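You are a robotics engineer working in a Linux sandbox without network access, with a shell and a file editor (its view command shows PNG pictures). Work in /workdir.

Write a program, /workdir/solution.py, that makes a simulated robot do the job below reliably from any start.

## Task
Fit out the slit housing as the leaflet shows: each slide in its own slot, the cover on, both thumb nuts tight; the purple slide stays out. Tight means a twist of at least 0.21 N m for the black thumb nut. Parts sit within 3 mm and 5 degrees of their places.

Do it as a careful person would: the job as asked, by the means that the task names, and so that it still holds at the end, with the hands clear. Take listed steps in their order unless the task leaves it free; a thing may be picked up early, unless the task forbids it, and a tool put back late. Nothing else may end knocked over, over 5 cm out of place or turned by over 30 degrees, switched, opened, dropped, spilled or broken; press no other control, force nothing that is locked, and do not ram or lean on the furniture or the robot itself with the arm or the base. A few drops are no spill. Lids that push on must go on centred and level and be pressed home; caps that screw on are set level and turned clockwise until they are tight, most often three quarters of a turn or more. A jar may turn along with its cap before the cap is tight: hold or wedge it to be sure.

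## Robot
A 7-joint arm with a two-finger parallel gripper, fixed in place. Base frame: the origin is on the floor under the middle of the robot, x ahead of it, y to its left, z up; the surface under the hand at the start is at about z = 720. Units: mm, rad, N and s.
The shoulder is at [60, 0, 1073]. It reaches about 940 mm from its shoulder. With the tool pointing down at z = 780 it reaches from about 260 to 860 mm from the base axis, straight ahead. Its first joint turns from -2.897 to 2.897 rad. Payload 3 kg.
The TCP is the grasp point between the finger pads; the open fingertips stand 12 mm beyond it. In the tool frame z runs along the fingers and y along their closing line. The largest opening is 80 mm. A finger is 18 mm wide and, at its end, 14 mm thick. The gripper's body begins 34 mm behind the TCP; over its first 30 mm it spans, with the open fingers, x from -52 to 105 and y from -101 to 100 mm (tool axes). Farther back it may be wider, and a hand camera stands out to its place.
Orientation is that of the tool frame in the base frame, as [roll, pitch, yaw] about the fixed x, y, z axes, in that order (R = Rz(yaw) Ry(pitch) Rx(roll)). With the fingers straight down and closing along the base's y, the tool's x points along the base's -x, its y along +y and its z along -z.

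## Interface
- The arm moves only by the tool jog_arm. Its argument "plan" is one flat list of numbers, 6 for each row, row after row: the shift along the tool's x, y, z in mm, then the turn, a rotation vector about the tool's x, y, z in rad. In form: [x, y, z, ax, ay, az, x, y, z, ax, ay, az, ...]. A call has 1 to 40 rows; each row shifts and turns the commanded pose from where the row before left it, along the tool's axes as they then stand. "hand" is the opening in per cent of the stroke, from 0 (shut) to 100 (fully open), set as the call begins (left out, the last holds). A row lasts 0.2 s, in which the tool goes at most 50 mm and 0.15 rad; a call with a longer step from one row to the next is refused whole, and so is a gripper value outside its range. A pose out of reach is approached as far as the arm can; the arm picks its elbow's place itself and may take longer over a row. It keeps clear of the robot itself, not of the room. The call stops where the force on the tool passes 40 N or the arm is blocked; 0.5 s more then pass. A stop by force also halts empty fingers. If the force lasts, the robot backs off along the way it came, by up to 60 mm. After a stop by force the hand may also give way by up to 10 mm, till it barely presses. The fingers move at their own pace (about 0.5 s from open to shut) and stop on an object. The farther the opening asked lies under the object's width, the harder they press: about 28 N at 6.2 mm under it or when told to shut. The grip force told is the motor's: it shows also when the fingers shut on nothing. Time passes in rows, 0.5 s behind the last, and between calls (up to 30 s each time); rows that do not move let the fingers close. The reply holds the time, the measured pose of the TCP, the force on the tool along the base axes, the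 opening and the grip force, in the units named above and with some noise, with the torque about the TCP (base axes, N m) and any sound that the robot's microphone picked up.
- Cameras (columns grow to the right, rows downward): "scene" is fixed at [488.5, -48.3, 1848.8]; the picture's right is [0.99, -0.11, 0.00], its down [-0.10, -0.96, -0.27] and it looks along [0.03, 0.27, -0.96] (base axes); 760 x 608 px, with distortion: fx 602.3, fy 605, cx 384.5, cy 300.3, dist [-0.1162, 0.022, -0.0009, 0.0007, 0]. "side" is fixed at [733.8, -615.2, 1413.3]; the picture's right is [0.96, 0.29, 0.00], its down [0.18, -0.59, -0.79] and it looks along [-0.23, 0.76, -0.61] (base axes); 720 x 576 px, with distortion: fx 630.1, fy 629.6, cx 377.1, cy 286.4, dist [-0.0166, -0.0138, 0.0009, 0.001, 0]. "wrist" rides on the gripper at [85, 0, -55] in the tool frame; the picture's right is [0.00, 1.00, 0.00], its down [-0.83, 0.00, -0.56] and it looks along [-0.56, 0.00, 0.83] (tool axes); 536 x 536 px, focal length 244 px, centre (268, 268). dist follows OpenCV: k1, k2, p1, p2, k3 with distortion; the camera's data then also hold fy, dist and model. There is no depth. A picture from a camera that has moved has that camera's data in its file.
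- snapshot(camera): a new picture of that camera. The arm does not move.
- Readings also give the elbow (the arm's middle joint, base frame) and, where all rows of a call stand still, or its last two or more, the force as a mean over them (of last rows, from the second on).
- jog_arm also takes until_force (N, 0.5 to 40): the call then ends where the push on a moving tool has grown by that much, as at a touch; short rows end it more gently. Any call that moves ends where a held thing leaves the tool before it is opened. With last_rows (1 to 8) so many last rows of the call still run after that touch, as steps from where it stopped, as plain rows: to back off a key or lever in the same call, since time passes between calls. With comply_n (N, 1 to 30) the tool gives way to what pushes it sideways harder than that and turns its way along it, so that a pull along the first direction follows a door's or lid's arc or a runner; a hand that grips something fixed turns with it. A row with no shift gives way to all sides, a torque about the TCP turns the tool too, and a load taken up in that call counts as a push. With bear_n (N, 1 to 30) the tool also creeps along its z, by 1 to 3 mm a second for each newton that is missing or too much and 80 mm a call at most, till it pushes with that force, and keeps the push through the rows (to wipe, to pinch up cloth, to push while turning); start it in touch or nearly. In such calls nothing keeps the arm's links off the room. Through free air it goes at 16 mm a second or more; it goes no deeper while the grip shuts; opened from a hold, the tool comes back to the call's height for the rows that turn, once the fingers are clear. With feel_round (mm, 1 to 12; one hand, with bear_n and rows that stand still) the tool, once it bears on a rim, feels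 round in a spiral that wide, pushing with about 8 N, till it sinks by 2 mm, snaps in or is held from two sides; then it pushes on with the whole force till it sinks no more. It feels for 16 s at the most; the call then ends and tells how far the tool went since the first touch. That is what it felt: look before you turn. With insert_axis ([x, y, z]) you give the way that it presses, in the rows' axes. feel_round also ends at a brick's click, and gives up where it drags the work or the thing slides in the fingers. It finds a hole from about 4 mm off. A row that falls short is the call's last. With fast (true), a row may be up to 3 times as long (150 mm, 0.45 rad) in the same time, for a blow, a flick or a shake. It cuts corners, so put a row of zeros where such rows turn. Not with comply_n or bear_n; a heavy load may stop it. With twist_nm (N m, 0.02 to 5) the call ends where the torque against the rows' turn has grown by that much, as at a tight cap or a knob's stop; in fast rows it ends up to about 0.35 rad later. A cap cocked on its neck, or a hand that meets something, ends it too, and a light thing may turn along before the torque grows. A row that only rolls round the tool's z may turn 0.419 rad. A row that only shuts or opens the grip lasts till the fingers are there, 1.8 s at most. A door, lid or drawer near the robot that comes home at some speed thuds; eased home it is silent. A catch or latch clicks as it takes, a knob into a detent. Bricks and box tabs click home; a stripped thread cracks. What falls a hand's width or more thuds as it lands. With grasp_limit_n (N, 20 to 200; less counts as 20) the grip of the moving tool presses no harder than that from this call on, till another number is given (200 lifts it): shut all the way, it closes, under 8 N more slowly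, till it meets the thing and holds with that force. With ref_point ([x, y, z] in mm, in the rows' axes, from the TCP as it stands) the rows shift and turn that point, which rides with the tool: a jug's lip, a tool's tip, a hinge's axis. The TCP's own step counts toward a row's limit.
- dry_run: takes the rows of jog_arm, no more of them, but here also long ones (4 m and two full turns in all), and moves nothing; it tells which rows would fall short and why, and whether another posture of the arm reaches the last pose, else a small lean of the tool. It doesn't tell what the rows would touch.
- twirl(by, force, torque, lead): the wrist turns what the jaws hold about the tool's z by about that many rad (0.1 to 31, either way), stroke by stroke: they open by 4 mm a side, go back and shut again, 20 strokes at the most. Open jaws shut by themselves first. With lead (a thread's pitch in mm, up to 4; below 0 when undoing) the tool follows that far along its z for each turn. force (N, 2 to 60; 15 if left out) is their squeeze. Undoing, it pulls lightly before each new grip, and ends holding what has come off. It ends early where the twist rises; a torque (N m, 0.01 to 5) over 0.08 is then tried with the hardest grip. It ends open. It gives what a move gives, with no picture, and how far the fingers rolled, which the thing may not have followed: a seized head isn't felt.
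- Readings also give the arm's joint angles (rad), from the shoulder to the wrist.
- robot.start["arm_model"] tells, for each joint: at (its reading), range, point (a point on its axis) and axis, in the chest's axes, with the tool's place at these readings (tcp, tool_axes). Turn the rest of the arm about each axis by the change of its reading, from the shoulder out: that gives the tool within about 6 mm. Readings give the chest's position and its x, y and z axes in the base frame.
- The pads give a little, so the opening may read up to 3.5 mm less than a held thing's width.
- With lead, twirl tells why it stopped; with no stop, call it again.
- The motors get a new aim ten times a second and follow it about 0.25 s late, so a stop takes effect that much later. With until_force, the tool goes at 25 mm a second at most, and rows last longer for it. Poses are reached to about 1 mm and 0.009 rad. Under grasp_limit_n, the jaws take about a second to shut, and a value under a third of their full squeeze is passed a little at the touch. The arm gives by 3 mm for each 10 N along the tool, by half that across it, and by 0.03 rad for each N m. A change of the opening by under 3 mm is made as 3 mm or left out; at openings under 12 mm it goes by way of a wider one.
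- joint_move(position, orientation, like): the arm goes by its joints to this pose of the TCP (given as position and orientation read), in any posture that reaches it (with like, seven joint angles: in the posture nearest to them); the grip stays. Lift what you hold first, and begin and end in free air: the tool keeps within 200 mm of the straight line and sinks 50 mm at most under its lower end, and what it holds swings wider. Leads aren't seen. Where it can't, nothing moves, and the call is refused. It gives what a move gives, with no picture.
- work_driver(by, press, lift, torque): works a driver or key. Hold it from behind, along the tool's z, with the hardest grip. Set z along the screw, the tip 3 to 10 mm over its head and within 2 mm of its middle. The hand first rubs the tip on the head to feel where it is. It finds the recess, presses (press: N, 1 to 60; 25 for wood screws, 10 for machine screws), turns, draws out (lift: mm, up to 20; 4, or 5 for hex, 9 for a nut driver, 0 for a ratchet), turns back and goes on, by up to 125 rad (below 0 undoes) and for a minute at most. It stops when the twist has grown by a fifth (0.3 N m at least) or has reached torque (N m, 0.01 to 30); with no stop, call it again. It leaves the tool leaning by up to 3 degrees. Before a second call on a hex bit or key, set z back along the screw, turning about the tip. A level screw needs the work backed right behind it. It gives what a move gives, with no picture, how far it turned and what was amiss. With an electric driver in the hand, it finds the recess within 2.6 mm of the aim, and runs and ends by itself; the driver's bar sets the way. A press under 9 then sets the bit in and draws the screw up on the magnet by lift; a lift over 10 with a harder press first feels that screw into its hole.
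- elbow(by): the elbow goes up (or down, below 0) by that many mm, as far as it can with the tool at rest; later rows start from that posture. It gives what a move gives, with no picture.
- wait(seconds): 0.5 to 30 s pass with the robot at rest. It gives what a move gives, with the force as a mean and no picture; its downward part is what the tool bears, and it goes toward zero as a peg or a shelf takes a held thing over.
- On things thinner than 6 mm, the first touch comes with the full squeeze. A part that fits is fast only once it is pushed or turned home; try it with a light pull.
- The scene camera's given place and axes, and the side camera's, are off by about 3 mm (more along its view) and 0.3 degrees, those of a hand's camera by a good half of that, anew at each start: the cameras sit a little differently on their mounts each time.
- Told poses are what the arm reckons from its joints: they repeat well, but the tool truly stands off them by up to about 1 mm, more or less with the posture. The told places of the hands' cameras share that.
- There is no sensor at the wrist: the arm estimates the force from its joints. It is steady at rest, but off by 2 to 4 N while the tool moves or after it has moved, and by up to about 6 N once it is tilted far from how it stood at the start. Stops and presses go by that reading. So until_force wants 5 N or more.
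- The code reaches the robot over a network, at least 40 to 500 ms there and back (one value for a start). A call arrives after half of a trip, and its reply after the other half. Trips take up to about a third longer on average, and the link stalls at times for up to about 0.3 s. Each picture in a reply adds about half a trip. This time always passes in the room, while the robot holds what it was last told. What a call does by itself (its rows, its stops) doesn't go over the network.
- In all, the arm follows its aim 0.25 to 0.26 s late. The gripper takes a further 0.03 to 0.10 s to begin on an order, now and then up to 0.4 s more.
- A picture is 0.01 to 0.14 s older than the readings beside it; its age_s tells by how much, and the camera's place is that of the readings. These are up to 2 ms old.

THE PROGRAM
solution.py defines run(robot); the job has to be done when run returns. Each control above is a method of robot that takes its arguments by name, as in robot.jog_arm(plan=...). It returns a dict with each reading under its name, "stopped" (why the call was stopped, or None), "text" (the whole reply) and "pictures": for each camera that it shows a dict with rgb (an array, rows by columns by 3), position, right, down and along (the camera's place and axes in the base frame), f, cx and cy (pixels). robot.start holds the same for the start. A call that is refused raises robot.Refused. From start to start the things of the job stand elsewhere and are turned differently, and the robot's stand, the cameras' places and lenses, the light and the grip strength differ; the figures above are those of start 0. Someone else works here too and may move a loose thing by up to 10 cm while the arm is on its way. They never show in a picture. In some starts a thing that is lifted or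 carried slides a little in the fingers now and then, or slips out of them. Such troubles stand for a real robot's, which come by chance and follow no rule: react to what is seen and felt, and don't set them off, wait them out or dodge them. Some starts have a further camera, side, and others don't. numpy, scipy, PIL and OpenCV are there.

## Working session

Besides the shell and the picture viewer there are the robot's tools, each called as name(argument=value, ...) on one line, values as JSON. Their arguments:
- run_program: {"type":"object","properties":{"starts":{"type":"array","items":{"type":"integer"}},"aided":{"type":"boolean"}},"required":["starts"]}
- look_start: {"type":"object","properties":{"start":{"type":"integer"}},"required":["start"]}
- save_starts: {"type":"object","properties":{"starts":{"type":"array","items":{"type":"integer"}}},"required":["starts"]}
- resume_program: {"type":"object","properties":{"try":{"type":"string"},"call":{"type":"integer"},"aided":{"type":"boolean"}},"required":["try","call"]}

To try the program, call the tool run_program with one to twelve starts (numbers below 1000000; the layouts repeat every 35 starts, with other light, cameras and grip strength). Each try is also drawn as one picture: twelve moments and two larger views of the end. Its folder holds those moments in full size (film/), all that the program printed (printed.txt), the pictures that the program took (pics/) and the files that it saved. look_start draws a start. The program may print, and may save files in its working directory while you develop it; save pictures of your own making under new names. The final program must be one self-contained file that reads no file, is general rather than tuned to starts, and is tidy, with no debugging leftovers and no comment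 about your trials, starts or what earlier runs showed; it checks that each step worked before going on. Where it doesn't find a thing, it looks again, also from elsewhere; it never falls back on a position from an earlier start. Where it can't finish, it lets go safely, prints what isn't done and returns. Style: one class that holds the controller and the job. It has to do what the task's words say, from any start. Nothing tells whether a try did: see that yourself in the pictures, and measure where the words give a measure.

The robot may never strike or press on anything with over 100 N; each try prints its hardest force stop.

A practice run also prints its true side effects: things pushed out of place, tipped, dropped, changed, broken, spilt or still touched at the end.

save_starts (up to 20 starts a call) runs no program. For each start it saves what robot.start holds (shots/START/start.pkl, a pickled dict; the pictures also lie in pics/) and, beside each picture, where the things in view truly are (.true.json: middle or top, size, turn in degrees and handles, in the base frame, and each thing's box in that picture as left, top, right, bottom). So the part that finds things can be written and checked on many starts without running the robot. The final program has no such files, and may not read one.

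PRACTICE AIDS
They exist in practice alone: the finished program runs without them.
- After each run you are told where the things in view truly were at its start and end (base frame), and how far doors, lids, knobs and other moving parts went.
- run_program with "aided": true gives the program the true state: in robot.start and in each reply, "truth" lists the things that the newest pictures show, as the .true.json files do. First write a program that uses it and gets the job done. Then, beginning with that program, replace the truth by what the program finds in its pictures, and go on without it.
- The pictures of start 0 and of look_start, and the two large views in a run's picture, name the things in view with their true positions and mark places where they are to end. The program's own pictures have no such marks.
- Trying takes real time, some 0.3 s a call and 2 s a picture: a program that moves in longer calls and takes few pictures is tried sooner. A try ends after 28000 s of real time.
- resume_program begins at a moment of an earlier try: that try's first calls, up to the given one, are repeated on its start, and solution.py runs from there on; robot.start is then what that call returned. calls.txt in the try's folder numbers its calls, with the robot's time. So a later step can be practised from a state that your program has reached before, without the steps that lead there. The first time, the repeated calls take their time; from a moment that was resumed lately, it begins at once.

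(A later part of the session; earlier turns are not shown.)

```bash
cd /workdir && python3 s.py 040 | sed -E 's/ t[0-9]+s?//g; s/:w[0-9]+//g'
```

```text
040_start40 leaflet(38.2,53.9,-0.0)1 fcas> scasL30>f yellL2 [130 yellow SLIP] yellL5 yellL5 [163 hand met something on its way down to yellow] yellL27v yellL53>f greeL38>f redL3v redL53>f blueL9v blueL48>f whitL9v whitL43>fx cove> fnut> R r R snut [625 second nut SLIP] snut> R R END 10 cpu 170s clock 1910s
040_start43 fcas> scas> yellL1v yellL28>e greeL2v greeL48>fx [244 SHOVED red (26.9,66.5,17.0) [ 1. -0.] 144 lean0] [269 SHOVED red (188.0,82.5,25.6) [ 0.9 -0.5] 84 lean] redL3v redL53>f blueL12v blueL43>f whitL6v whitL38>fx coveL30>f fnut> R R snut> R R END 10 cpu 145s clock 1586s
040_start47 leaflet(-40.9,84.9,-0.0)1 find:snut=0.35@31 shut in ['second nut 13s find:snut=0.36@45 snutL6 snutL6 [65 fingers missed second nut] find:snut=0.34@79 snutL15 [91 fingers missed second nut] find:snut=0.41@123 find:snut=0.40@132 snutL2 [137 second nut is not where it was] fcas>xxxxxxxxxxxv [221 first cassette does not go in] find:snut=0.34@232 fcas>xxxxxxxxxxxv [319 first cassette does not go in] find:snut=0.33@335 fcas>xxxxxxxxxxxv [420 first cassette does not go in] find:snut=0.45@454 fcas>xxxxxxxxxxxv [531 first cassette does not go in] find:snut=0.44@542 fcas>xxxxxxxxxxxv [625 first cassette does not go in] find:snut=0.34@636 fcas>xxxxxxxxxxxv [725 first cassette does not go in] find:snut=0.35@759 fcas>xxxxxxxxxxxv [837 first cassette does not  ... 76 first cassette does not go in] END 0 cpu 132s clock 2294s
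040_start48 fcas> scas> yellL7 [128 yellow SLIP] yellL43>f greeL48>f redL1v redL48>fxxxx blueL7v blueL28 [350 blue SLIP] blueL38>f whitL18v whitL38>f cove> SITS0.51/0.51,0.9@506 fnut> R r R snut> r R R END 10 cpu 86s clock 1615s
040_start49 leaflet(26.0,67.0,-0.0)1 find:scas=0.42@30 fcas> scasL20>f yellL6v yellL43>f greeL1v greeL48>f redL8v redL53>f blueL44>fxxxxxxxxxxxv [430 blue does not go in] blueL48>f whitL43>f coveL20>f fnut> nosink r r R snut> R R END 10 cpu 96s clock 1626s
040_start50 leaflet(41.5,84.9,-0.0)3 fcas fcas> scas> yellL2v yellL38>f greeL28>e redL14 [234 thud] [234 red SLIP] redL10>e SITS0.21/0.30,None@282 redL1> blueL2v blueL28>e whitL23v whitL43 [421 white SLIP] whitL44>f coveL25>f fnut [524 fingers missed first nut] fnut> R R snut> r r r R END 10 cpu 118s clock 1458s
040_start51 leaflet(-8.7,77.0,-0.0)-1 shut in ['red 8s redL2v fcas> scas> yellL7v yellL43>f greeL48>f redL48>f [278 SHOVED blue (-193.4,65.2,15.8) [-1.  0.] 84 lean] blueL2v blueL43>f whitL8v whitL38>f coveL30>f fnut> R R snut> R R END 10 cpu 115s clock 1508s
040_start52 leaflet(5.5,80.3,-0.0)-3 fcas> scas> yellL38>f greeL7v greeL48>f redL7v? redL55>fxx blueL1 [310 blue SLIP] blueL2v blueL48>f whitL34>fxx cove> fnut> r r R snut> r r R R END 10 cpu 67s clock 1514s
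040_start53 fcas> scas> yellL28>e greeL9v greeL28 greeL28>e redL2v redL48>f blueL7v blueL38>f whitL8v whitL38>f cove> fnut> R r R snut [557 fingers missed second nut] snutL5v snutL50 snutL47>f nosink R R END 10 cpu 83s clock 1461s
040_start54 fcas> scas> yellL7v yellL43>f greeL2v greeL48>f redL2v redL53>f blueL2v blueL48>f whitL45>fxx cove> fnut> R R snut> R R END 10 cpu 101s clock 1566s
040_start55 find:yell=0.45@31 fcasL2> scasL34S16 [83 second cassette SLIP] find:yell=0.00@98 scasL35v scasL40>f yellL2v yellL43>f greeL2v greeL48>f redL5v redL53>f blueL2v blueL48>f whitL5v whitL38 [450 white is not where it was] whitL38>f coveL40>fxx SITS0.47/0.51,1.5@551 fnut> r R R snut> [670 second nut SLIP] snutL55v snutL42 snutL40>f R r R END 10 cpu 132s clock 1651s
040_start56 leaflet(63.5,89.6,-0.0)-1 fcasL10>f scasL8S8v scas> yellL2v yellL43>f greeL48>f redL18v? redL51>fxx blueL28>e whitL7v whitL38>fxx cove>xx fnut> r R snut> [590 second nut SLIP] snutL39>f R r R END 10 cpu 86s clock 1394s
```

```bash
cd /workdir && head -17 runs/040_start47/dev.txt | cut -c1-110; grep -m1 -A12 'PICK fcas' runs/040_start47/dev.txt | cut -c1-110; for s in 49 55 56; do grep -h 'passed' runs/040_start$s/dev.txt | cut -c1-120; done; grep -h -m1 ' housing ' runs/0[34]*/dev.txt | awk '{printf "%s ",$3}'
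```

```text
[31]  housing 0.58 (-0.7,0.1,-1.7|0.1,-0.0,-0.0)
[31]  leaflet 0.75 (-40.9,84.9,-0.0) 1
[31]  find block 0.83 (-353.2,0.4,-0.0) 180
[31]  find cover 0.85 (327.5,35.9,14.0) 90
[31]  tilted cover 0.86 (327.4,35.8,14.2)
[31]  find red 0.79 (-448.4,104.5,1.5) t83
[31]  find gree 0.74 (-424.3,228.9,1.5) t83
[31]  find blue 0.78 (-508.8,81.4,1.5) t83
[31]  find purp 0.74 (-369.0,0.4,9.9) t0
[31]  find fnut 0.84 (250.7,-5.8,0.0) t0
[31]  find snut 0.35 (35.4,9.6,32.6) t13
[31]  find yell 0.74 (-13.1,-55.7,9.1) t92
[31]  find fcas 0.77 (-84.8,-92.7,-0.0) t0
[31]  find scas 0.78 (-392.0,-97.7,-0.0) t0
[31]  find whit 0.73 (-350.3,157.7,1.5) t83
[35]  order ['yellow', 'green', 'red', 'blue', 'white']
[35] shut in ['second nut'] 13s
[137] PICK fcas (-84.8,-92.7,48.7) w12 o26 lean0 cost0.7 slant0
[144]  confirm fcas 0.81/0.81 moved 0.4 [ 0.3 -0.1 -0. ]
[153]   grip 0.60/0.85 (-0.6,-0.0,-0.2|-0.0,-0.1,0.0) 
[153] INSERT fcas lean0 cam+0.0 h0 cost0.0
[158]   housing 0.63/0.63 (-0.2,0.2,0.1|-0.0,0.0,0.0)
[158]   grip 0.62/0.87 (0.2,0.3,0.1|-0.1,0.0,0.1) 
[159]   stop feel trim r 7: touch 835.3 0.06
[160]   stop feel insert r 4: touch 835.2 0.05
[160]   caught False (0.1,0.2,51.0|-0.1,-0.1,0.1)
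[162]   grip 0.61/0.86 (-0.0,-0.1,-0.0|0.1,0.0,-0.1) 
[164]   stop feel trim r 3: touch 834.7 0.09
[165]   stop feel insert r 4: touch 834.9 0.08
[165]   caught False (0.0,-2.7,50.7|-0.0,0.0,0.1)
[704]   stop feel insert r 7: the force on the tool passed its limit at 40 N (the rea 808.8 -0.14
[62]   stop put_down install r 1: the force on the tool passed its limit at 40 N (the rea 782.6 0.01
[463]   stop feel insert r 12: the force on the tool passed its limit at 40 N (the re 799.4 0.03
0.77/0.77 0.71/0.71 0.79 0.86 0.86 0.83 0.81 0.79 0.78 0.86 0.83 0.85 0.84 0.80 0.83 0.86 0.84 0.83 0.86 0.81 0.76 0.76 0.85 0.86 0.85 0.86 0.84 0.86 0.78 0.85 0.59/0.59 0.85 0.82 0.58 0.80 0.81 0.84 0.83 0.76 0.86 0.80 0.72 0.83 
```

```bash
cd /workdir && grep -m1 -A24 'PICK blue' runs/040_start49/dev.txt | grep -v 'stop' | cut -c1-100
```

```text
[314] PICK blue (-419.9,75.4,19.8) w16 o30 lean44 cost1.2 slant0
[319]  confirm blue 0.72/0.72 moved 0.1 [-0.1 -0.  -0. ]
[330]   grip 0.45/0.68 (-0.1,0.0,-0.0|-0.1,-0.0,-0.0) 
[330] INSERT blue lean40 cam-0.6 h9 cost0.3
[335]   housing 0.68/0.68 (-0.4,0.3,0.2|0.0,-0.0,-0.0)
[335]   grip 0.47/0.72 (0.1,-0.2,-0.2|0.2,0.0,-0.1) 
[340]   caught False (-0.5,0.4,32.4|0.4,-0.0,0.1)
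[342]   grip 0.49/0.75 (0.3,0.2,0.5|-0.2,0.0,0.2) 
[347]   caught False (2.1,-0.3,33.6|-0.1,0.1,0.2)
[349]   grip 0.45/0.68 (-0.0,-0.1,-0.2|0.0,0.0,-0.0) 
[355]   caught False (-2.6,0.2,33.9|0.2,-0.3,0.1)
[357]   grip 0.46/0.71 (-0.0,0.2,-0.2|-0.1,0.0,0.1) 
[363]   caught False (4.8,0.6,34.1|0.3,-0.2,0.5)
[365]   grip 0.45/0.67 (-0.1,-0.2,0.1|0.1,-0.0,-0.1) 
[371]   caught False (-5.3,0.2,33.9|-0.1,0.2,-0.1)
[373]   grip 0.51/0.76 (0.0,-0.0,-0.1|0.0,0.0,-0.0) 
[379]   caught False (7.3,0.4,34.0|0.1,-0.3,0.0)
[381]   grip 0.46/0.70 (-0.4,-0.0,-0.0|0.1,-0.1,-0.0) 
```

```bash
cd /workdir && cat > t38.py <<'E'
import re,glob,sys
for f in sorted(glob.glob(f'runs/{sys.argv[1]}*/dev.txt')):
    for blk in open(f).read().split('INSERT')[1:]:
        C=re.findall(r'caught (\w)\w+ \(([-\d.]+),([-\d.]+),([-\d.]+)',blk.split('SITS')[0].split('SETBACK')[0])
        if any(c[0]=='F' for c in C) and 'start47' not in f:
            n=sum(c[0]=='F' for c in C)+1
            print(f[5:8],f[14:-8],' '.join(blk.split()[:2]),' '.join(f'{c[1]},{c[2]},{c[3]}'+('!' if c[0]=='T' else '') for c in C[:n]))
E
python3 t38.py '0[34][03567]'
```

```text
033 23 red lean50 -0.4,-0.5,36.9 -3.0,-0.2,36.8 2.7,0.0,36.5 -5.2,-1.0,36.6 4.0,-0.2,36.4 -7.4,0.4,27.5!
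033 23 blue lean40 0.1,0.1,34.0 2.4,0.2,15.6!
033 23 whit lean40 0.0,-0.7,34.5 2.6,-0.2,6.7!
035 30 whit lean45 0.7,-0.6,34.8 -0.4,0.3,18.6!
035 31 gree lean30 -0.4,-0.5,34.4 2.2,-0.4,10.1!
035 31 blue lean35 -0.7,0.0,34.4 2.2,0.4,6.7!
035 31 whit lean40 0.9,0.2,33.0 1.9,0.4,6.6!
035 33 red lean50 -0.2,0.3,33.0 -2.9,-0.1,33.1 2.4,-0.1,33.2 -4.4,-0.1,32.7 4.9,0.0,33.1 -6.2,0.5,22.5!
036 20 cove lean40 -0.6,-0.7,21.2 -1.6,0.0,21.1 1.7,-0.3,12.4!
036 31 yell lean55 -0.9,-0.4,35.3 -3.2,0.4,35.3 1.2,0.2,8.5!
036 31 blue lean35 0.9,-0.1,33.7 2.6,0.4,10.0!
036 31 whit lean40 -1.1,0.3,34.4 2.4,0.0,6.9!
037 36 yell lean55 0.0,-0.0,35.8 -2.6,-0.3,35.5 2.5,0.2,35.8 -3.8,-0.7,20.2!
037 36 whit lean46 0.0,0.1,33.1 1.6,-0.1,34.1 -1.7,-0.4,22.5!
037 38 cove lean0 0.5,-0.3,16.4 1.6,0.5,16.4 -0.9,0.3,5.6!
037 40 scas lean30 0.9,-0.2,32.8 2.2,-0.2,17.5!
037 45 blue lean55 -0.3,-0.8,36.0 -2.2,0.8,10.2!
037 46 red lean30 -1.0,0.2,2.2! 16.5,-0.4,6.4 2.4,-0.3,34.5 -3.2,-0.7,34.7 4.3,-0.5,34.4 -5.4,0.5,34.3 7.1,0.6,34.4 -6.4,-0.4,34.4
040 40 whit lean40 -0.0,-0.3,32.6 0.9,0.0,24.2!
040 43 gree lean35 0.2,-0.7,32.6 1.7,0.1,17.9!
040 43 whit lean45 -1.2,-0.1,33.9 2.1,-0.2,21.2!
040 48 red lean35 -0.6,0.3,34.7 2.1,-0.0,35.1 -2.4,-0.8,34.4 3.6,-0.7,34.5 -4.6,0.4,19.8!
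040 49 blue lean40 -0.5,0.4,32.4 2.1,-0.3,33.6 -2.6,0.2,33.9 4.8,0.6,34.1 -5.3,0.2,33.9 7.3,0.4,34.0 -6.6,0.4,34.4 -0.0,0.8,31.6 -0.2,-1.7,33.3 9.3,0.0,33.9 -10.3,0.4,33.9
040 52 red lean30 -0.8,-0.5,31.9 2.5,-0.9,34.0 -2.8,0.2,21.6!
040 52 whit lean50 -0.3,-1.1,33.4 1.9,0.2,32.8 -2.1,-0.6,23.6!
040 54 whit lean45 0.1,-1.1,31.9 2.3,0.2,34.0 -1.3,-0.2,14.4!
040 55 cove lean40 0.3,0.2,15.9 -1.7,-0.3,17.3 0.4,-0.3,7.8!
040 56 red lean35 -0.3,-0.4,34.1 1.6,-0.3,34.4 -2.9,-0.1,19.0!
040 56 whit lean47 0.3,-0.4,33.7 2.1,0.4,34.6 -1.6,0.2,18.0!
040 56 cove lean0 -0.3,-0.3,16.0 1.1,0.3,17.0 -2.1,0.4,0.4!
```

```bash
cd /workdir && wc -l src/*.py && cat src/00_head.py src/10_models.py src/20_arm.py
```

```text
   251 src/00_head.py
   132 src/10_models.py
   273 src/20_arm.py
   364 src/30_vision.py
   255 src/40_plan.py
   184 src/50_look.py
   290 src/60_hand.py
   131 src/70_job.py
  1880 total
"""Fit out the slit housing as its leaflet shows.

The hand's camera surveys the bench, and models of the things are fitted to the
edges in its pictures.  Grips and paths are planned against these models.  Units
are mm, rad and N; a pose is a 4 x 4 matrix in the robot's base frame.
"""
import itertools
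from collections import Counter
from types import SimpleNamespace

import cv2
import numpy as np
from scipy.spatial import KDTree
from scipy.spatial.transform import Rotation

X, Y, Z = np.eye(3)
DEG = np.pi / 180
BATCH = 3000  # points worked on at a time, to spare memory


def shift(x=0.0, y=0.0, z=0.0):
    pose = np.eye(4)
    pose[:3, 3] = x, y, z
    return pose


def turn(vector):
    pose = np.eye(4)
    pose[:3, :3] = cv2.Rodrigues(np.asarray(vector, float))[0]
    return pose


def flat(x, y, z, yaw):
    return shift(x, y, z) @ turn(yaw * Z)


def spread(xs=(0,), ys=(0,), zs=(0,), yaws=(0,)):
    """Level poses for all combinations of these places and turns."""
    x, y, z, yaw = np.array(list(itertools.product(xs, ys, zs, yaws)), float).T
    poses = np.tile(np.eye(4), (len(x), 1, 1))
    poses[:, :3, :3], poses[:, :3, 3] = Rotation.from_rotvec(yaw[:, None] * Z).as_matrix(), np.c_[x, y, z]
    return poses


def steps(reach, step):
    return np.arange(-round(reach / step), round(reach / step) + 1) * step


def invert(pose):
    return np.linalg.inv(pose)


def raised(pose, height):
    return shift(0, 0, height) @ pose


def place(pose, points):
    return np.asarray(points, float) @ pose[:3, :3].T + pose[:3, 3]


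def yaw_of(pose):
    return np.arctan2(pose[1, 0], pose[0, 0])


def lean_of(tool):
    """The angle between the fingers and straight down."""
    return np.arccos(np.clip(-tool[2, 2], -1, 1))


def end_on(in_hand):
    """Whether the hand's camera looks along a held part's z, so that its end hides the rest."""
    return abs(in_hand[:3, 2] @ CAMERA) > 0.96 * norm(CAMERA)


def rotvec(matrix):
    return Rotation.from_matrix(np.array(matrix[..., :3, :3])).as_rotvec()


def norm(vectors):
    return np.linalg.norm(vectors, axis=-1)


def apart(a, b):
    """Distance and angle between two poses."""
    return norm(a[:3, 3] - b[:3, 3]), norm(rotvec(invert(a) @ b))


def blend(a, b, share):
    pose = a @ turn(share * rotvec(invert(a) @ b))
    pose[:3, 3] = a[:3, 3] + share * (b[:3, 3] - a[:3, 3])
    return pose


def box(x0, x1, y0, y1, z0, z1, pose=np.eye(4)):
    """A box is the pose of its middle, with its half sizes in the last row."""
    solid = pose @ shift((x0 + x1) / 2, (y0 + y1) / 2, (z0 + z1) / 2)
    solid[3, :3] = abs(x1 - x0) / 2, abs(y1 - y0) / 2, abs(z1 - z0) / 2
    return solid


def carry(pose, boxes):
    """The boxes as they stand when their frame has this pose (or these poses)."""
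    boxes = np.array(boxes, float).reshape(-1, 4, 4)
    bare = boxes.copy()
    bare[:, 3, :3] = 0
    moved = np.asarray(pose)[..., None, :, :] @ bare
    moved[..., 3, :3] = boxes[:, 3, :3]
    return moved


def point_gaps(points, boxes):
    """Distance from each point to each box."""
    if len(points) > BATCH:
        return np.concatenate([point_gaps(half, boxes) for half in np.array_split(points, 2)])
    local = np.einsum("...kj,kji->...ki", points[..., None, :] - boxes[:, :3, 3], boxes[:, :3, :3])
    return norm(np.maximum(abs(local) - boxes[:, 3, :3], 0))


def box_gaps(movers, fixed, offsets=((0, 0, 0),), far=25.0):
    """Least gap, up to `far`, between the fixed boxes and each set of movers (n, m, 4, 4) at each offset."""
    offsets = np.array(offsets, float)
    gaps = np.full((len(movers), len(offsets)), far)
    reach = norm(movers[..., 3, :3])[..., None] + norm(offsets - offsets.mean(0)).max() + far
    n, m, k = np.nonzero(point_gaps(movers[..., :3, 3] + offsets.mean(0), fixed) < reach)
    a, b = movers[n, m], fixed[k]
    own, other = a[:, :3, :3].transpose(0, 2, 1), b[:, :3, :3].transpose(0, 2, 1)
    axes = np.concatenate([own, other, np.cross(own[:, :, None], other[:, None]).reshape(-1, 9, 3)], 1)
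    length = norm(axes)[..., None]
    axes = axes / np.maximum(length, 1e-3)
    radius = abs(axes @ a[:, :3, :3]) @ a[:, 3, :3, None] + abs(axes @ b[:, :3, :3]) @ b[:, 3, :3, None]
    gap = abs(axes @ (b[:, :3, 3:] - a[:, :3, 3:] - offsets.T)) - np.where(length > 1e-3, radius, np.inf)
    np.minimum.at(gaps, n, gap.max(1))
    return gaps


def hidden(eye, points, boxes):
    """Whether a box lies between the eye and each point."""
    if not len(boxes) or not len(points):
        return np.zeros(len(points), bool)
    if len(points) > BATCH:
        return np.concatenate([hidden(eye, half, boxes) for half in np.array_split(points, 2)])
    start = np.einsum("kj,kji->ki", eye - boxes[:, :3, 3], boxes[:, :3, :3])
    ray = np.einsum("nj,kji->nki", points - eye, boxes[:, :3, :3])
    ray[abs(ray) < 1e-9] = 1e-9
    half = boxes[:, 3, :3] - 0.15
    one, two = (-half - start) / ray, (half - start) / ray
    enter, leave = np.minimum(one, two).max(-1), np.maximum(one, two).min(-1)
    return ((enter < leave) & (enter < 1) & (enter > 0)).any(1)


def edge(a, b, one, two=None, dark=(0, 0, 0), step=3.0, radius=0.0):
    """Points on an edge: place, direction, the normals of its faces, its dark side if known, and its rounding."""
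    a, b = np.array(a, float), np.array(b, float)
    count = max(2, round(norm(b - a) / step))
    along = (b - a) / norm(b - a)
    ends = max(0.08, radius / norm(b - a))
    return [[a + (b - a) * (ends + (1 - 2 * ends) * (i + 0.5) / count), along, one, one if two is None else two, dark,
             [radius] * 3] for i in range(count)]


def box_edges(solid, step=3.0, keep=lambda point: True, radius=0.0):
    axes, half, points = solid[:3, :3].T, solid[3, :3], []
    for i, s, t in itertools.product(range(3), (-1, 1), (-1, 1)):
        j, k = (i + 1) % 3, (i + 2) % 3
        middle = solid[:3, 3] + s * half[j] * axes[j] + t * half[k] * axes[k]
        if keep(middle):
            points += edge(middle - half[i] * axes[i], middle + half[i] * axes[i], s * axes[j], t * axes[k],
                           step=step, radius=radius)
    return points


def opening_edges(x, half_x, half_y, z, chamfer=(0.0, 0.0), step=5.0):
    """The dark outline of a rectangular hole in a level face; the chamfer is (width, depth)."""
    points = []
    for out, half, along, length in ((X, half_x, Y, half_y), (-X, half_x, Y, half_y),
                                     (Y, half_y, X, half_x), (-Y, half_y, X, half_x)):
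        low = x * X + half * out + (z - chamfer[1]) * Z
        slope = chamfer[0] * Z - chamfer[1] * out if chamfer[0] else Z
        points += edge(low - length * along, low + length * along, slope, dark=-out, step=step)
        if chamfer[0]:
            rim = low + chamfer[0] * out + chamfer[1] * Z
            points += edge(rim - length * along, rim + length * along, -slope, dark=-out, step=step)
    return points


def ring(count):
    return [np.cos(a) * X + np.sin(a) * Y for a in np.arange(count) * 2 * np.pi / count]


def hole_edges(x, radius, z):
    return [[x * X + radius * out + z * Z, np.cross(Z, out), Z, Z, -out, 0 * Z] for out in ring(12)]


def on_both_faces(points, middle):
    """The edges of a top face and their like on the underside, for a plate whose middle has this pose."""
    return [[place(middle, point * flip), *np.array(rest[:-1]) * flip @ middle[:3, :3].T, rest[-1]]
            for flip in np.array([(1, 1, 1), (1, 1, -1)]) for point, *rest in points]


def drum_edges(radius, z0, z1, ends):
    """The edges that can outline a dark upright cylinder."""
    points = []
    for out in ring(24):
        side = np.cross(Z, out)
        points += edge(radius * out + z0 * Z, radius * out + z1 * Z, out + 0.13 * side, out - 0.13 * side, -out)
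        points += [[radius * out + z * Z, side, up * Z, out, -out - up * Z, 0 * Z]
                   for z, up in ((z0, -1), (z1, 1))[:ends]]
    return points


def drum(radius, z0, z1, x=0.0):
    return [box(-radius, radius, -0.42 * radius, 0.42 * radius, z0, z1, flat(x, 0, 0, a * DEG)) for a in range(0, 180, 45)]


def corners(boxes):
    signs = np.array(list(itertools.product((-1, 1), repeat=3)))
    return np.concatenate([place(solid, signs * solid[3, :3]) for solid in boxes])


def farthest_move(boxes, before, after):
    """How far any corner of the boxes goes between two poses."""
    return norm(place(after, corners(boxes)) - place(before, corners(boxes))).max()


def grain_of(rgb):
    """The edges of a picture, with their directions as doubled angles."""
    level = 0.35 + 0.65 * rgb.mean(2, keepdims=True)
    slopes = [cv2.Sobel(rgb, -1, *order, scale=0.125) / level for order in ((1, 0), (0, 1))]
    dx, dy = [2 * slope - slope.mean(2, keepdims=True) for slope in slopes]
    power = (dx * dx + dy * dy).mean(2, keepdims=True)
    grain = np.dstack([(dx * dx - dy * dy).mean(2), 2 * (dx * dy).mean(2)]) / (power + 0.04 ** 2)
    return cv2.GaussianBlur(grain, (0, 0), 0.7)


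def likeness(rgb, colour):
    """From 0 to 1, how much these colours, with the bench as 1, 1, 1, are like the named one."""
    *shares, spread_, dim, bright = COLOURS[colour]
    level = rgb.max(-1)
    off = norm(rgb / (rgb.sum(-1, keepdims=True) + 1e-6) - np.float32(shares)) / spread_
    return np.exp(-off ** 4) * np.clip((level - dim) / 0.2 + 1, 0, 1) * np.clip((bright - level) / 0.12 + 1, 0, 1)


def altered(record, **changes):
    return SimpleNamespace(**{**vars(record), **changes})


def model(shape, edges=(), screens=(), **more):
    """Boxes to keep clear of, edges to look for, and the boxes that can hide these edges."""
    return SimpleNamespace(shape=shape, edges=np.array(edges, float), screens=list(screens), **{"outline": False, **more})



# The hand, in the tool frame, without its fingers.
HAND = [box(-23, 23, -103, 103, -62, -34), box(-32, 32, -103, 103, -112, -62),
        box(-52, -25, -16, 16, -88, -45), box(-45, 45, -104, 104, -165, -112),
        box(-14, 14, -14, 14, -14, 14, shift(92.5, 0, -68.5) @ turn(-34 * DEG * Y)),
        box(-30, 30, -7, 7, -6, 6, shift(56, 0, -86) @ turn(-24 * DEG * Y))]
ROBOT = box(-90, 140, -85, 85, 0, 1150)  # its foot and shoulder
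STAND = np.array([box(-205, 165, -130, 215, 700, 742), box(-190, -140, 145, 195, 740, 1300)])  # its plate and post
TIP = 12.0  # the fingertips stand this far beyond the TCP
PAD = np.array([(x, 0, z) for x in range(-8, 9, 2) for z in range(-9, 12, 2)], float)
DOWN = turn(np.pi * Y)  # fingers down, closing along y, camera on the -x side
CAMERA = np.array([85.0, 0.0, -55.0])
CAMERA_TILT = 34.2 * DEG

# The things.  Slides and cassettes have z from the foot to the tab; the others stand on z = 0.
BENCH_Z = 720.0
TOP = 50.0  # of the housing
SLOTS = (-48.0, -24.0, 0.0, 24.0, 48.0)
POCKETS = (-81.5, 81.5)
STUDS = (-127.5, 127.5)
STUD_TOP = TOP + 20.0
LENGTH, SHOULDER = 59.0, 34.0  # of a slide or cassette, and where its tab begins
TAB = box(-6, 6, -8, 8, SHOULDER + 1, LENGTH)
PLATE = box(-1.5, 1.5, -20, 20, 0, SHOULDER)
CASE = box(-11, 11, -20, 20, 0, SHOULDER)
BODY = box(-145, 145, -30, 30, 0, TOP)
WOOD = box(-100, 100, -35, 35, 0, 32)
LID = box(-145, 145, -27, 27, 0, 6)
UNDER_LID = box(-145, 145, -40, 40, -24, -7)  # fingers that reach down here would hold it too high over the housing
REST_TOP = 14.0
REST = [box(-99, 99, -8, 8, 0, 4)] + [box(x - 6, x + 6, -41, 41, 0, REST_TOP) for x in (-105, 105)]
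BOARD = shift(0, 0, 5.8) @ turn(60 * DEG * X)  # the leaflet's face, from the middle of its lower edge
PRINT = [(-210, 0, 210, 0), (-210, 0, -210, 200), (210, 0, 210, 200), (-202, 8.5, 202, 8.5), (-202, 96.5, 202, 96.5),
         (50, 9, 50, 96), (-103, 9, -103, 96), (56, 25.5, 193, 25.5), (56, 66.5, 193, 66.5), (56, 26, 56, 66)]
PLAN_VIEW = np.array([124.0, 46.0, 0.0])  # the middle of the leaflet's picture from above
LYING = turn(np.pi / 2 * Y)
KNOB = box(-7, 7, -13.3, 13.3, 12, 26)

# Places at which to try a part that meets a rim, across and along the jaws' closing line.
ALONG = 2.4 * np.array([(0, 0), (1, 0), (-1, 0), (2, 0), (-2, 0), (3, 0), (-3, 0), (0, 0.8), (0, -0.8), (4, 0), (-4, 0)])
AROUND = 1.6 * np.array([(0, 0), (1, 0), (-1, 0), (0, 1), (0, -1), (2, 0), (-2, 0), (1, 1), (-1, -1), (1, -1), (-1, 1)])
BESIDE = 2.2 * np.array([(0, 1), (0, -1), (1, 0), (-1, 0), (2.5, 0), (-2.5, 0)])  # so that a nut is felt to sink

# Besides its shape and edges, a part has
#   coloured, dabs: the middle of its coloured piece, and how far from it the colour is sampled
#   rests: the ways it rests on the bench
#   spins: the turns about z that leave it alike
#   entry, caught, fall: the heights over its seat at which it first can touch, is surely caught, and may slide home
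#   lean: how far the tool may lean at the seat
#   nudges: the places to try there
#   lane: the y in the housing's frame from which on it is safe to carry
#   handles: each a box, the axis to close along and a cost
MODELS = {
    "slide": model(
        [PLATE, TAB], box_edges(PLATE, 4, lambda p: p[0] != 0) + box_edges(TAB, 3, radius=1.15), [PLATE, TAB],
        coloured=(0, 0, 46.5), dabs=(3, 4, 8), rests=[shift(0, 0, 1.5) @ turn(82.6 * DEG * Y)], spins=[0],
        entry=34, caught=28, fall=21, lean=56, nudges=ALONG, lane=-70,
        handles=[(TAB, 1, 0), (TAB, 0, 0.3), (PLATE, 1, 0.5), (TAB, 2, 0.7), (box(-1.5, 1.5, -8, 8, 0, LENGTH), 2, 0.7)]),
    "cassette": model(
        [CASE, TAB], box_edges(CASE, 4) + box_edges(TAB, 3, radius=1.15)
        + on_both_faces(opening_edges(0, 8.5, 13.3, 11, step=4), shift(0, 0, 16) @ LYING), [CASE, TAB],
        coloured=(0, 0, 17), dabs=(8, 16, 13),
        rests=[np.eye(4), shift(0, 0, 11) @ LYING, shift(0, 0, 20) @ LYING @ turn(np.pi / 2 * Z)],
        spins=[0], entry=34, caught=22, fall=14, lean=56, nudges=ALONG, lane=14,
        handles=[(TAB, 0, 0), (TAB, 1, 0), (CASE, 1, 0.8), (box(-6, 6, -8, 8, 0, LENGTH), 2, 1.0)]),
    "nut": model(
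        drum(13.5, 11, 26) + drum(9, 0, 11), drum_edges(13.2, 11, 26, 2) + drum_edges(8.5, 0, 9, 1),
        drum(11.9, 11.5, 25.5) + drum(7.6, 0.5, 12), outline=True,
        coloured=(0, 0, 15), dabs=(3, 4, 8),
        rests=[np.eye(4), shift(0, 0, 13.5) @ LYING, shift(0, 0, 26) @ turn(np.pi * Y)],
        spins=range(0, 180, 15), entry=13, caught=12, fall=0, lean=50, nudges=BESIDE, lane=14,
        handles=[(KNOB, 1, 0), (box(-6, 6, -6, 6, 0, 26), 2, 1.5)]),
    "cover": model(
        [LID], box_edges(LID, 8, lambda p: p[2] != 3)
        + on_both_faces(opening_edges(0, 91, 10, 3, step=8) + [p for x in STUDS for p in hole_edges(x, 4.7, 3)],
                        shift(0, 0, 3)),
        coloured=(0, 0, 3), rests=[np.eye(4)], spins=[0], entry=25, caught=13, fall=9, lean=50, nudges=AROUND, lane=0,
        handles=[(box(x - 9, x + 9, -27, 27, 0, 6), 1, abs(x) / 50) for x in (0, -30, 30, -60, 60)]
< truncated lines 340-389 >
...s, in the housing's frame.
SURVEY = [(-390, 120, 270, 0), (-330, -20, 290, 0), (-190, 30, 300, 0), (-50, 10, 290, 0), (100, 10, 290, 0),
          (330, 10, 300, 1), (190, 10, 300, 1), (50, 10, 290, 1), (-100, 10, 290, 1)]
SECOND_SURVEY = [(-230, -70, 260, 1), (-400, 10, 260, 1), (-450, 170, 260, 0), (-340, 190, 280, 0), (-260, 70, 280, 0),
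                 (-110, -60, 250, 0), (20, 40, 280, 0), (150, -60, 250, 0), (290, -50, 260, 1), (410, 70, 260, 1)]


class SlitHousingJob:
    """The robot's controller and the job."""

    def __init__(self, robot):
        self.robot = robot
        self.things = {}
        self.held = None  # the name of the part in the hand
        self.in_hand = self.as_taken = np.eye(4)  # its pose in the tool frame, as last seen and as last known to be
        self.held_width = 0.0
        self.pinch = np.zeros(3)  # the middle of the pads' touch on it
        self.release = 80.0  # the opening that frees it
        self.slant = 0.0  # at which it was taken
        self.views = []
        self.places = {}  # where each part belongs, in the housing's frame, in the leaflet's order
        self.postures = {}
        self.bench = None
        self.grey = None
        self.mount = np.eye(4)  # the true camera frame in the told one
        self.done = []
        self.last_seen = {}
        self.searches = Counter()
        self.failed_grips = []
        self.barred = []  # postures that the robot has refused
        self.note(robot.start)
        self.aim = self.pose
        model = robot.start["arm_model"]
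        axes, origin = np.array(robot.start["chest axes"]), np.array(robot.start["chest position"])
        self.rest = np.array(model["at"])
        self.low, self.high = np.array(model["range"]).T
        self.pivots = np.array(model["point"]) @ axes + origin
        self.axes = np.array(model["axis"]) @ axes
        self.axes /= norm(self.axes)[:, None]
        self.tool = shift(*(np.array(model["tcp"]) @ axes + origin)) @ turn(
            rotvec((np.array(model["tool_axes"]) @ axes).T))

    # ------------------------------------------------------------ kinematics

    def forward(self, joints):
        """Tool poses, joint pivots and joint axes for rows of joint angles."""
        count = len(joints)
        rot, origin = np.tile(np.eye(3), (count, 1, 1)), np.zeros((count, 3))
        pivots, axes = np.zeros((count, 7, 3)), np.zeros((count, 7, 3))
        for i, (pivot, axis) in enumerate(zip(self.pivots, self.axes)):
            pivots[:, i], axes[:, i] = rot @ pivot + origin, rot @ axis
            angle = (joints[:, i] - self.rest[i])[:, None, None]
            cross = np.cross(np.eye(3), axis)
            rot = rot @ (np.eye(3) + np.sin(angle) * cross + (1 - np.cos(angle)) * cross @ cross)
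            origin = pivots[:, i] - rot @ pivot
        poses = np.tile(np.eye(4), (count, 1, 1))
        poses[:, :3, :3], poses[:, :3, 3] = rot, origin
        return poses @ self.tool, pivots, axes

    def solve(self, goals, joints, rounds=45, ease=0.25, facing=True):
        """Joint angles for the goal poses, or for their places alone, from these seeds; also which were reached."""
        joints = np.array(joints, float)
        goals = np.broadcast_to(goals, (len(joints), 4, 4))
        middle, span = (self.high + self.low) / 2, (self.high - self.low) / 2
        for left in range(rounds, -1, -1):
            poses, pivots, axes = self.forward(joints)
            error = np.hstack([(goals[:, :3, 3] - poses[:, :3, 3]) / 300,
                               facing * rotvec(goals[:, :3, :3] @ poses[:, :3, :3].transpose(0, 2, 1))])
            if not left:
                return joints, norm(error) < 0.003
            columns = np.concatenate([np.cross(axes, poses[:, None, :3, 3] - pivots) / 300, facing * axes], 2)
            rows = columns.transpose(0, 2, 1)
            drift = -ease * (left > 8) * ((joints - middle) / span) ** 5
            drift[:, 2] -= 0.2 * ease * (left > 8) * joints[:, 2]
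            wanted = error[..., None] - rows @ drift[..., None]
            step = drift + (columns @ np.linalg.solve(rows @ columns + 1e-3 * np.eye(6), wanted))[..., 0]
            step /= np.maximum(1, abs(step).max(1, keepdims=True) / 0.4)
            joints = np.clip(joints + step, self.low + 0.04, self.high - 0.04)

    def in_reach(self, poses):
        """Whether the stretched arm would be long enough for these poses of the tool."""
        wrist, shoulder = place(invert(self.tool), self.pivots[5]), self.pivots[1] - poses[:, :3, 3]
        local = np.einsum("ni,nij->nj", shoulder, poses[:, :3, :3])
        span = norm(self.pivots[3] - self.pivots[1]) + norm(self.pivots[5] - self.pivots[3])
        return np.hypot(norm(local[:, :2]) - norm(wrist[:2]), local[:, 2] - wrist[2]) < span + 5

    def strain(self, joints):
        """How awkward a posture is: near its joints' ends, stretched, or with the elbow out."""
        room = np.minimum(joints - self.low, self.high - joints)
        return ((np.maximum(0, 0.45 - room) ** 2).sum(-1) * 12 + 0.3 * joints[..., 2] ** 2
                + 0.08 * joints[..., 4] ** 2 + 6 * np.maximum(0, 0.9 - joints[..., 3]) ** 2)

    def posture(self, poses, leave_out=(), seed=None):
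        """The best posture at the first pose from which the arm passes through the others."""
        offset = poses[0][:3, 3] - self.pivots[0]
        bearing = np.arctan2(offset[1], offset[0])
        seeds = [[bearing + swing, 0.4, -swing, 2.0, roll, 0.7, spin] for swing, roll, spin in
                 itertools.product((-0.6, 0, 0.6), (-1.2, 0, 1.2), (-2.6, -0.8, 1.0))]
        first, good = self.solve(poses[0], seeds if seed is None else [seed])
        first = joints = first[good]
        cost = np.zeros(len(first))
        for pose in poses:
            if not len(first):
                return None, np.inf
            after, good = self.solve(pose, joints, 14, 0.1)
            good &= (abs(after - joints).max(1) < 1.2) & (self.link_gaps(after, leave_out) > 5)
            first, joints, cost = first[good], after[good], np.maximum(cost, self.strain(after))[good]
        if not len(first):
            return None, np.inf
        best = np.argmin(cost + 0.02 * abs(first - self.joints).sum(1))
        return first[best], cost[best]

    # ------------------------------------------------------------ clearance

    @staticmethod
    def fingers(opening):
        inner = opening / 2
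        return [part for s in (-1, 1) for part in (
            box(-9, 9, s * inner, s * (inner + 14), -12, TIP),
            box(-10, 10, s * (inner + 2), s * (inner + 21), -22, -12),
            box(-11, 11, s * (inner + 4), s * (inner + 27), -36, -22))]

    def obstacles(self, leave_out=()):
        return np.concatenate([STAND] + [carry(thing.pose, thing.shape) for name, thing in self.things.items()
                                         if name not in leave_out and name != self.held])

    def load(self):
        """The boxes of the held part, in the tool frame."""
        if self.held is None:
            return []
        return list(carry(self.in_hand, self.things[self.held].shape))

    def gaps(self, poses, boxes, leave_out=()):
        """Least gap between the things and these boxes of the tool, at each pose."""
        return box_gaps(carry(np.array(poses), boxes), self.obstacles(leave_out))[:, 0]

    def link_gaps(self, joints, leave_out=()):
        """Least gap between the things and the arm's links, taken as balls; refused postures count as touching."""
        poses, pivots, axes = self.forward(joints)
        shoulder, upper, elbow, wrist = pivots[:, 1], pivots[:, 2], pivots[:, 3], pivots[:, 5]
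        balls = [wrist + s * axes[:, 5] for s in (-45, 0, 55)] + [poses[:, :3, 3] - 215 * poses[:, :3, 2]]
        balls += [elbow + s * (wrist - elbow) for s in (0, 0.25, 0.5, 0.75)]
        balls += [shoulder + s * (upper - shoulder) for s in (0.5, 0.75, 1)]
        radii = np.array([62, 62, 62, 58, 95, 95, 95, 100, 80, 80, 80])
        gaps = (point_gaps(np.stack(balls, 1), self.obstacles(leave_out)) - radii[:, None]).min((1, 2), initial=100)
        for barred in self.barred:
            gaps = np.minimum(gaps, 150 * (abs(joints - barred).max(1) - 0.15))
        return gaps

    # ------------------------------------------------------------ motion

    def note(self, reply):
        self.reply = reply
        self.pose = shift(*reply["position"])
        self.pose[:3, :3] = Rotation.from_euler("xyz", reply["orientation"]).as_matrix()
        self.joints = np.array(reply["joint angles"])
        self.width = reply["width"]
        if reply["stopped"] or "out of reach" in reply["text"]:
            self.aim = self.pose
        if self.held and self.width < self.held_width - 4:
            name = self.let_go()
            raise RuntimeError(f"the {name} slipped out of the fingers")

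    def let_go(self):
        """Book the held part as lying where the hand has it, until a look tells better."""
        name, self.held = self.held, None
        self.things[name].pose = self.pose @ self.in_hand
        self.things[name].sure = self.things[name].seen_close = False
        return name

    def put_down(self):
        """Open the fingers round the held part; gives its name."""
        name = self.let_go()
        self.set_opening(self.release)
        return name

    def rows(self, goal, pace):
        distance, angle = apart(self.aim, goal)
        count = int(np.clip(np.ceil(max(distance / pace, angle / min(0.12, pace / 100))), 1, 40))
        stations = [blend(self.aim, goal, i / count) for i in range(count + 1)]
        moves = [invert(a) @ b for a, b in zip(stations, stations[1:])]
        return [float(v) for step in moves for v in (*step[:3, 3], *rotvec(step))]

    def line(self, goal, pace=20.0, **options):
        """Move the tool along a straight line; tells why it stopped, if it did."""
        plan = self.rows(goal, pace)
        self.aim = goal
        self.note(self.robot.jog_arm(plan=plan, **options))
        return self.reply["stopped"]

    def feel(self, goal, pace=2.0, force=7.0):
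        """Move gently toward the goal until something is met; tells how much of the way is left."""
        return apart(self.pose, goal)[0] if self.line(goal, pace, until_force=force) else 0.0

    def trim(self, goal, pace=5.0):
        """Move gently to the goal and take out what the arm falls short of it; tells whether the way was free."""
        aim = goal
        for _ in range(4):
            if self.feel(aim, pace, 9.0):
                return False
            distance, angle = apart(self.pose, goal)
            if distance < 0.35 and angle < 0.004:
                break
            aim = goal @ invert(self.pose) @ self.aim
        return True

    def rise(self):
        """Come straight up until the hand and its load are over what stands on the bench."""
        lowest = place(self.pose, corners(self.fingers(self.width) + self.load()))[:, 2].min() - self.bench[2, 3]
        over_housing = point_gaps(self.pose[:3, 3], carry(self.bench, [BODY]))[0] < 60
        height = min(LIFT, LIFT + 20 * over_housing - lowest)
        if height > 8 and self.feel(raised(self.aim, height), 6.0, 18.0) > 15:
            if self.held:
                self.put_down()
            raise RuntimeError("the hand was caught on its way up")

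    def set_opening(self, opening, **options):
        self.note(self.robot.jog_arm(plan=[0.0] * 18, hand=float(np.clip(opening / 0.8, 0, 100)), **options))

    def hop(self, pose, joints):
        try:
            reply = self.robot.joint_move(
                position=[float(v) for v in pose[:3, 3]], like=[float(v) for v in joints],
                orientation=[float(v) for v in Rotation.from_matrix(pose[:3, :3]).as_euler("xyz")])
        except self.robot.Refused:
            self.barred.append(joints)
            self.postures = {}
            raise
        self.aim = pose
        self.note(reply)
        return self.reply["stopped"]

    def detours(self, goal, joints):
        """Rows of postures that may lead to the goal: first the straight and low ones, at last some at random."""
        count = int(max(2, np.ceil(abs(joints - self.joints).max() / 0.55), np.ceil(apart(self.pose, goal)[0] / 170)))
        shares = np.linspace(0, 1, count + 1)[:, None]
        direct = self.joints + shares * (joints - self.joints)
        sides = (0, 0), (0, -90), (0, 90), (-90, 0), (90, 0)
        ways = sorted(itertools.product((0, 25, 50, 90, 150, 240), (0, 60, 130), (0, -1, 1), sides),
                      key=lambda way: way[0] + way[1] * (4 if self.held else 1) + 20 * abs(way[2]) + 80 * any(way[3]))
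        for up, back, lag, side in ways:  # with a lag, the tool moves mostly before it turns, or mostly after
            poses, progress = self.forward(direct)[0], np.clip((1 + abs(lag)) * shares - max(0, lag), 0, 1)
            swerve = up * Z - back * self.bench[:3, 1] + np.outer(np.linspace(*side, count + 1), self.bench[:3, 0])
            poses[:, :3, 3] = self.pose[:3, 3] + progress * (goal - self.pose)[:3, 3] + swerve
            stations = self.solve(poses, direct, 8, facing=False)[0]
            yield stations[1:-1]
            if up or any(side):
                yield stations
        random = np.random.default_rng(len(self.failed_grips))
        for size in np.linspace(0.1, 0.8, 80):
            swerve = size * (random.normal(0, 0.6, 7) - (0, 0.6, 0, 0.4, 0, 0, 0))
            yield np.clip(direct + (0.3 + 0.7 * np.sin(np.pi * shares)) * swerve, self.low + 0.05, self.high - 0.05)

    def route(self, goal, joints):
        """Stations of a free way to the goal pose in the given posture."""
        solids = HAND + self.fingers(self.width) + self.load()
        fixed = np.concatenate([self.obstacles(), carry(self.bench, [CLUTTER]), [ROBOT]])
        for stations in self.detours(goal, joints):
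            way = np.vstack([self.joints, stations, joints])
            if abs(np.diff(way, axis=0)).max() > 1.1:
                continue
            fine = np.vstack([np.linspace(a, b, 12) for a, b in zip(way, way[1:])])
            gaps = np.minimum(box_gaps(carry(self.forward(fine)[0], solids), fixed)[:, 0], self.link_gaps(fine))
            ends = np.minimum(gaps[0] - 2 + np.arange(len(gaps)), gaps[-1] - 2 + np.arange(len(gaps))[::-1])
            if (gaps > np.minimum(15, ends)).all():
                return list(zip([*self.forward(stations)[0], goal], way[1:]))
        return None

    def travel(self, goal, joints=None):
        """Go through free air to the goal pose."""
        if joints is None:
            joints = self.posture([goal])[0]
        stations = None if joints is None else self.route(goal, joints)
        if stations is None:
            raise RuntimeError("there is no free way for the arm")
        for pose, station in stations:
            if self.hop(pose, station):
                raise RuntimeError("a move was stopped: " + self.reply["stopped"])
```

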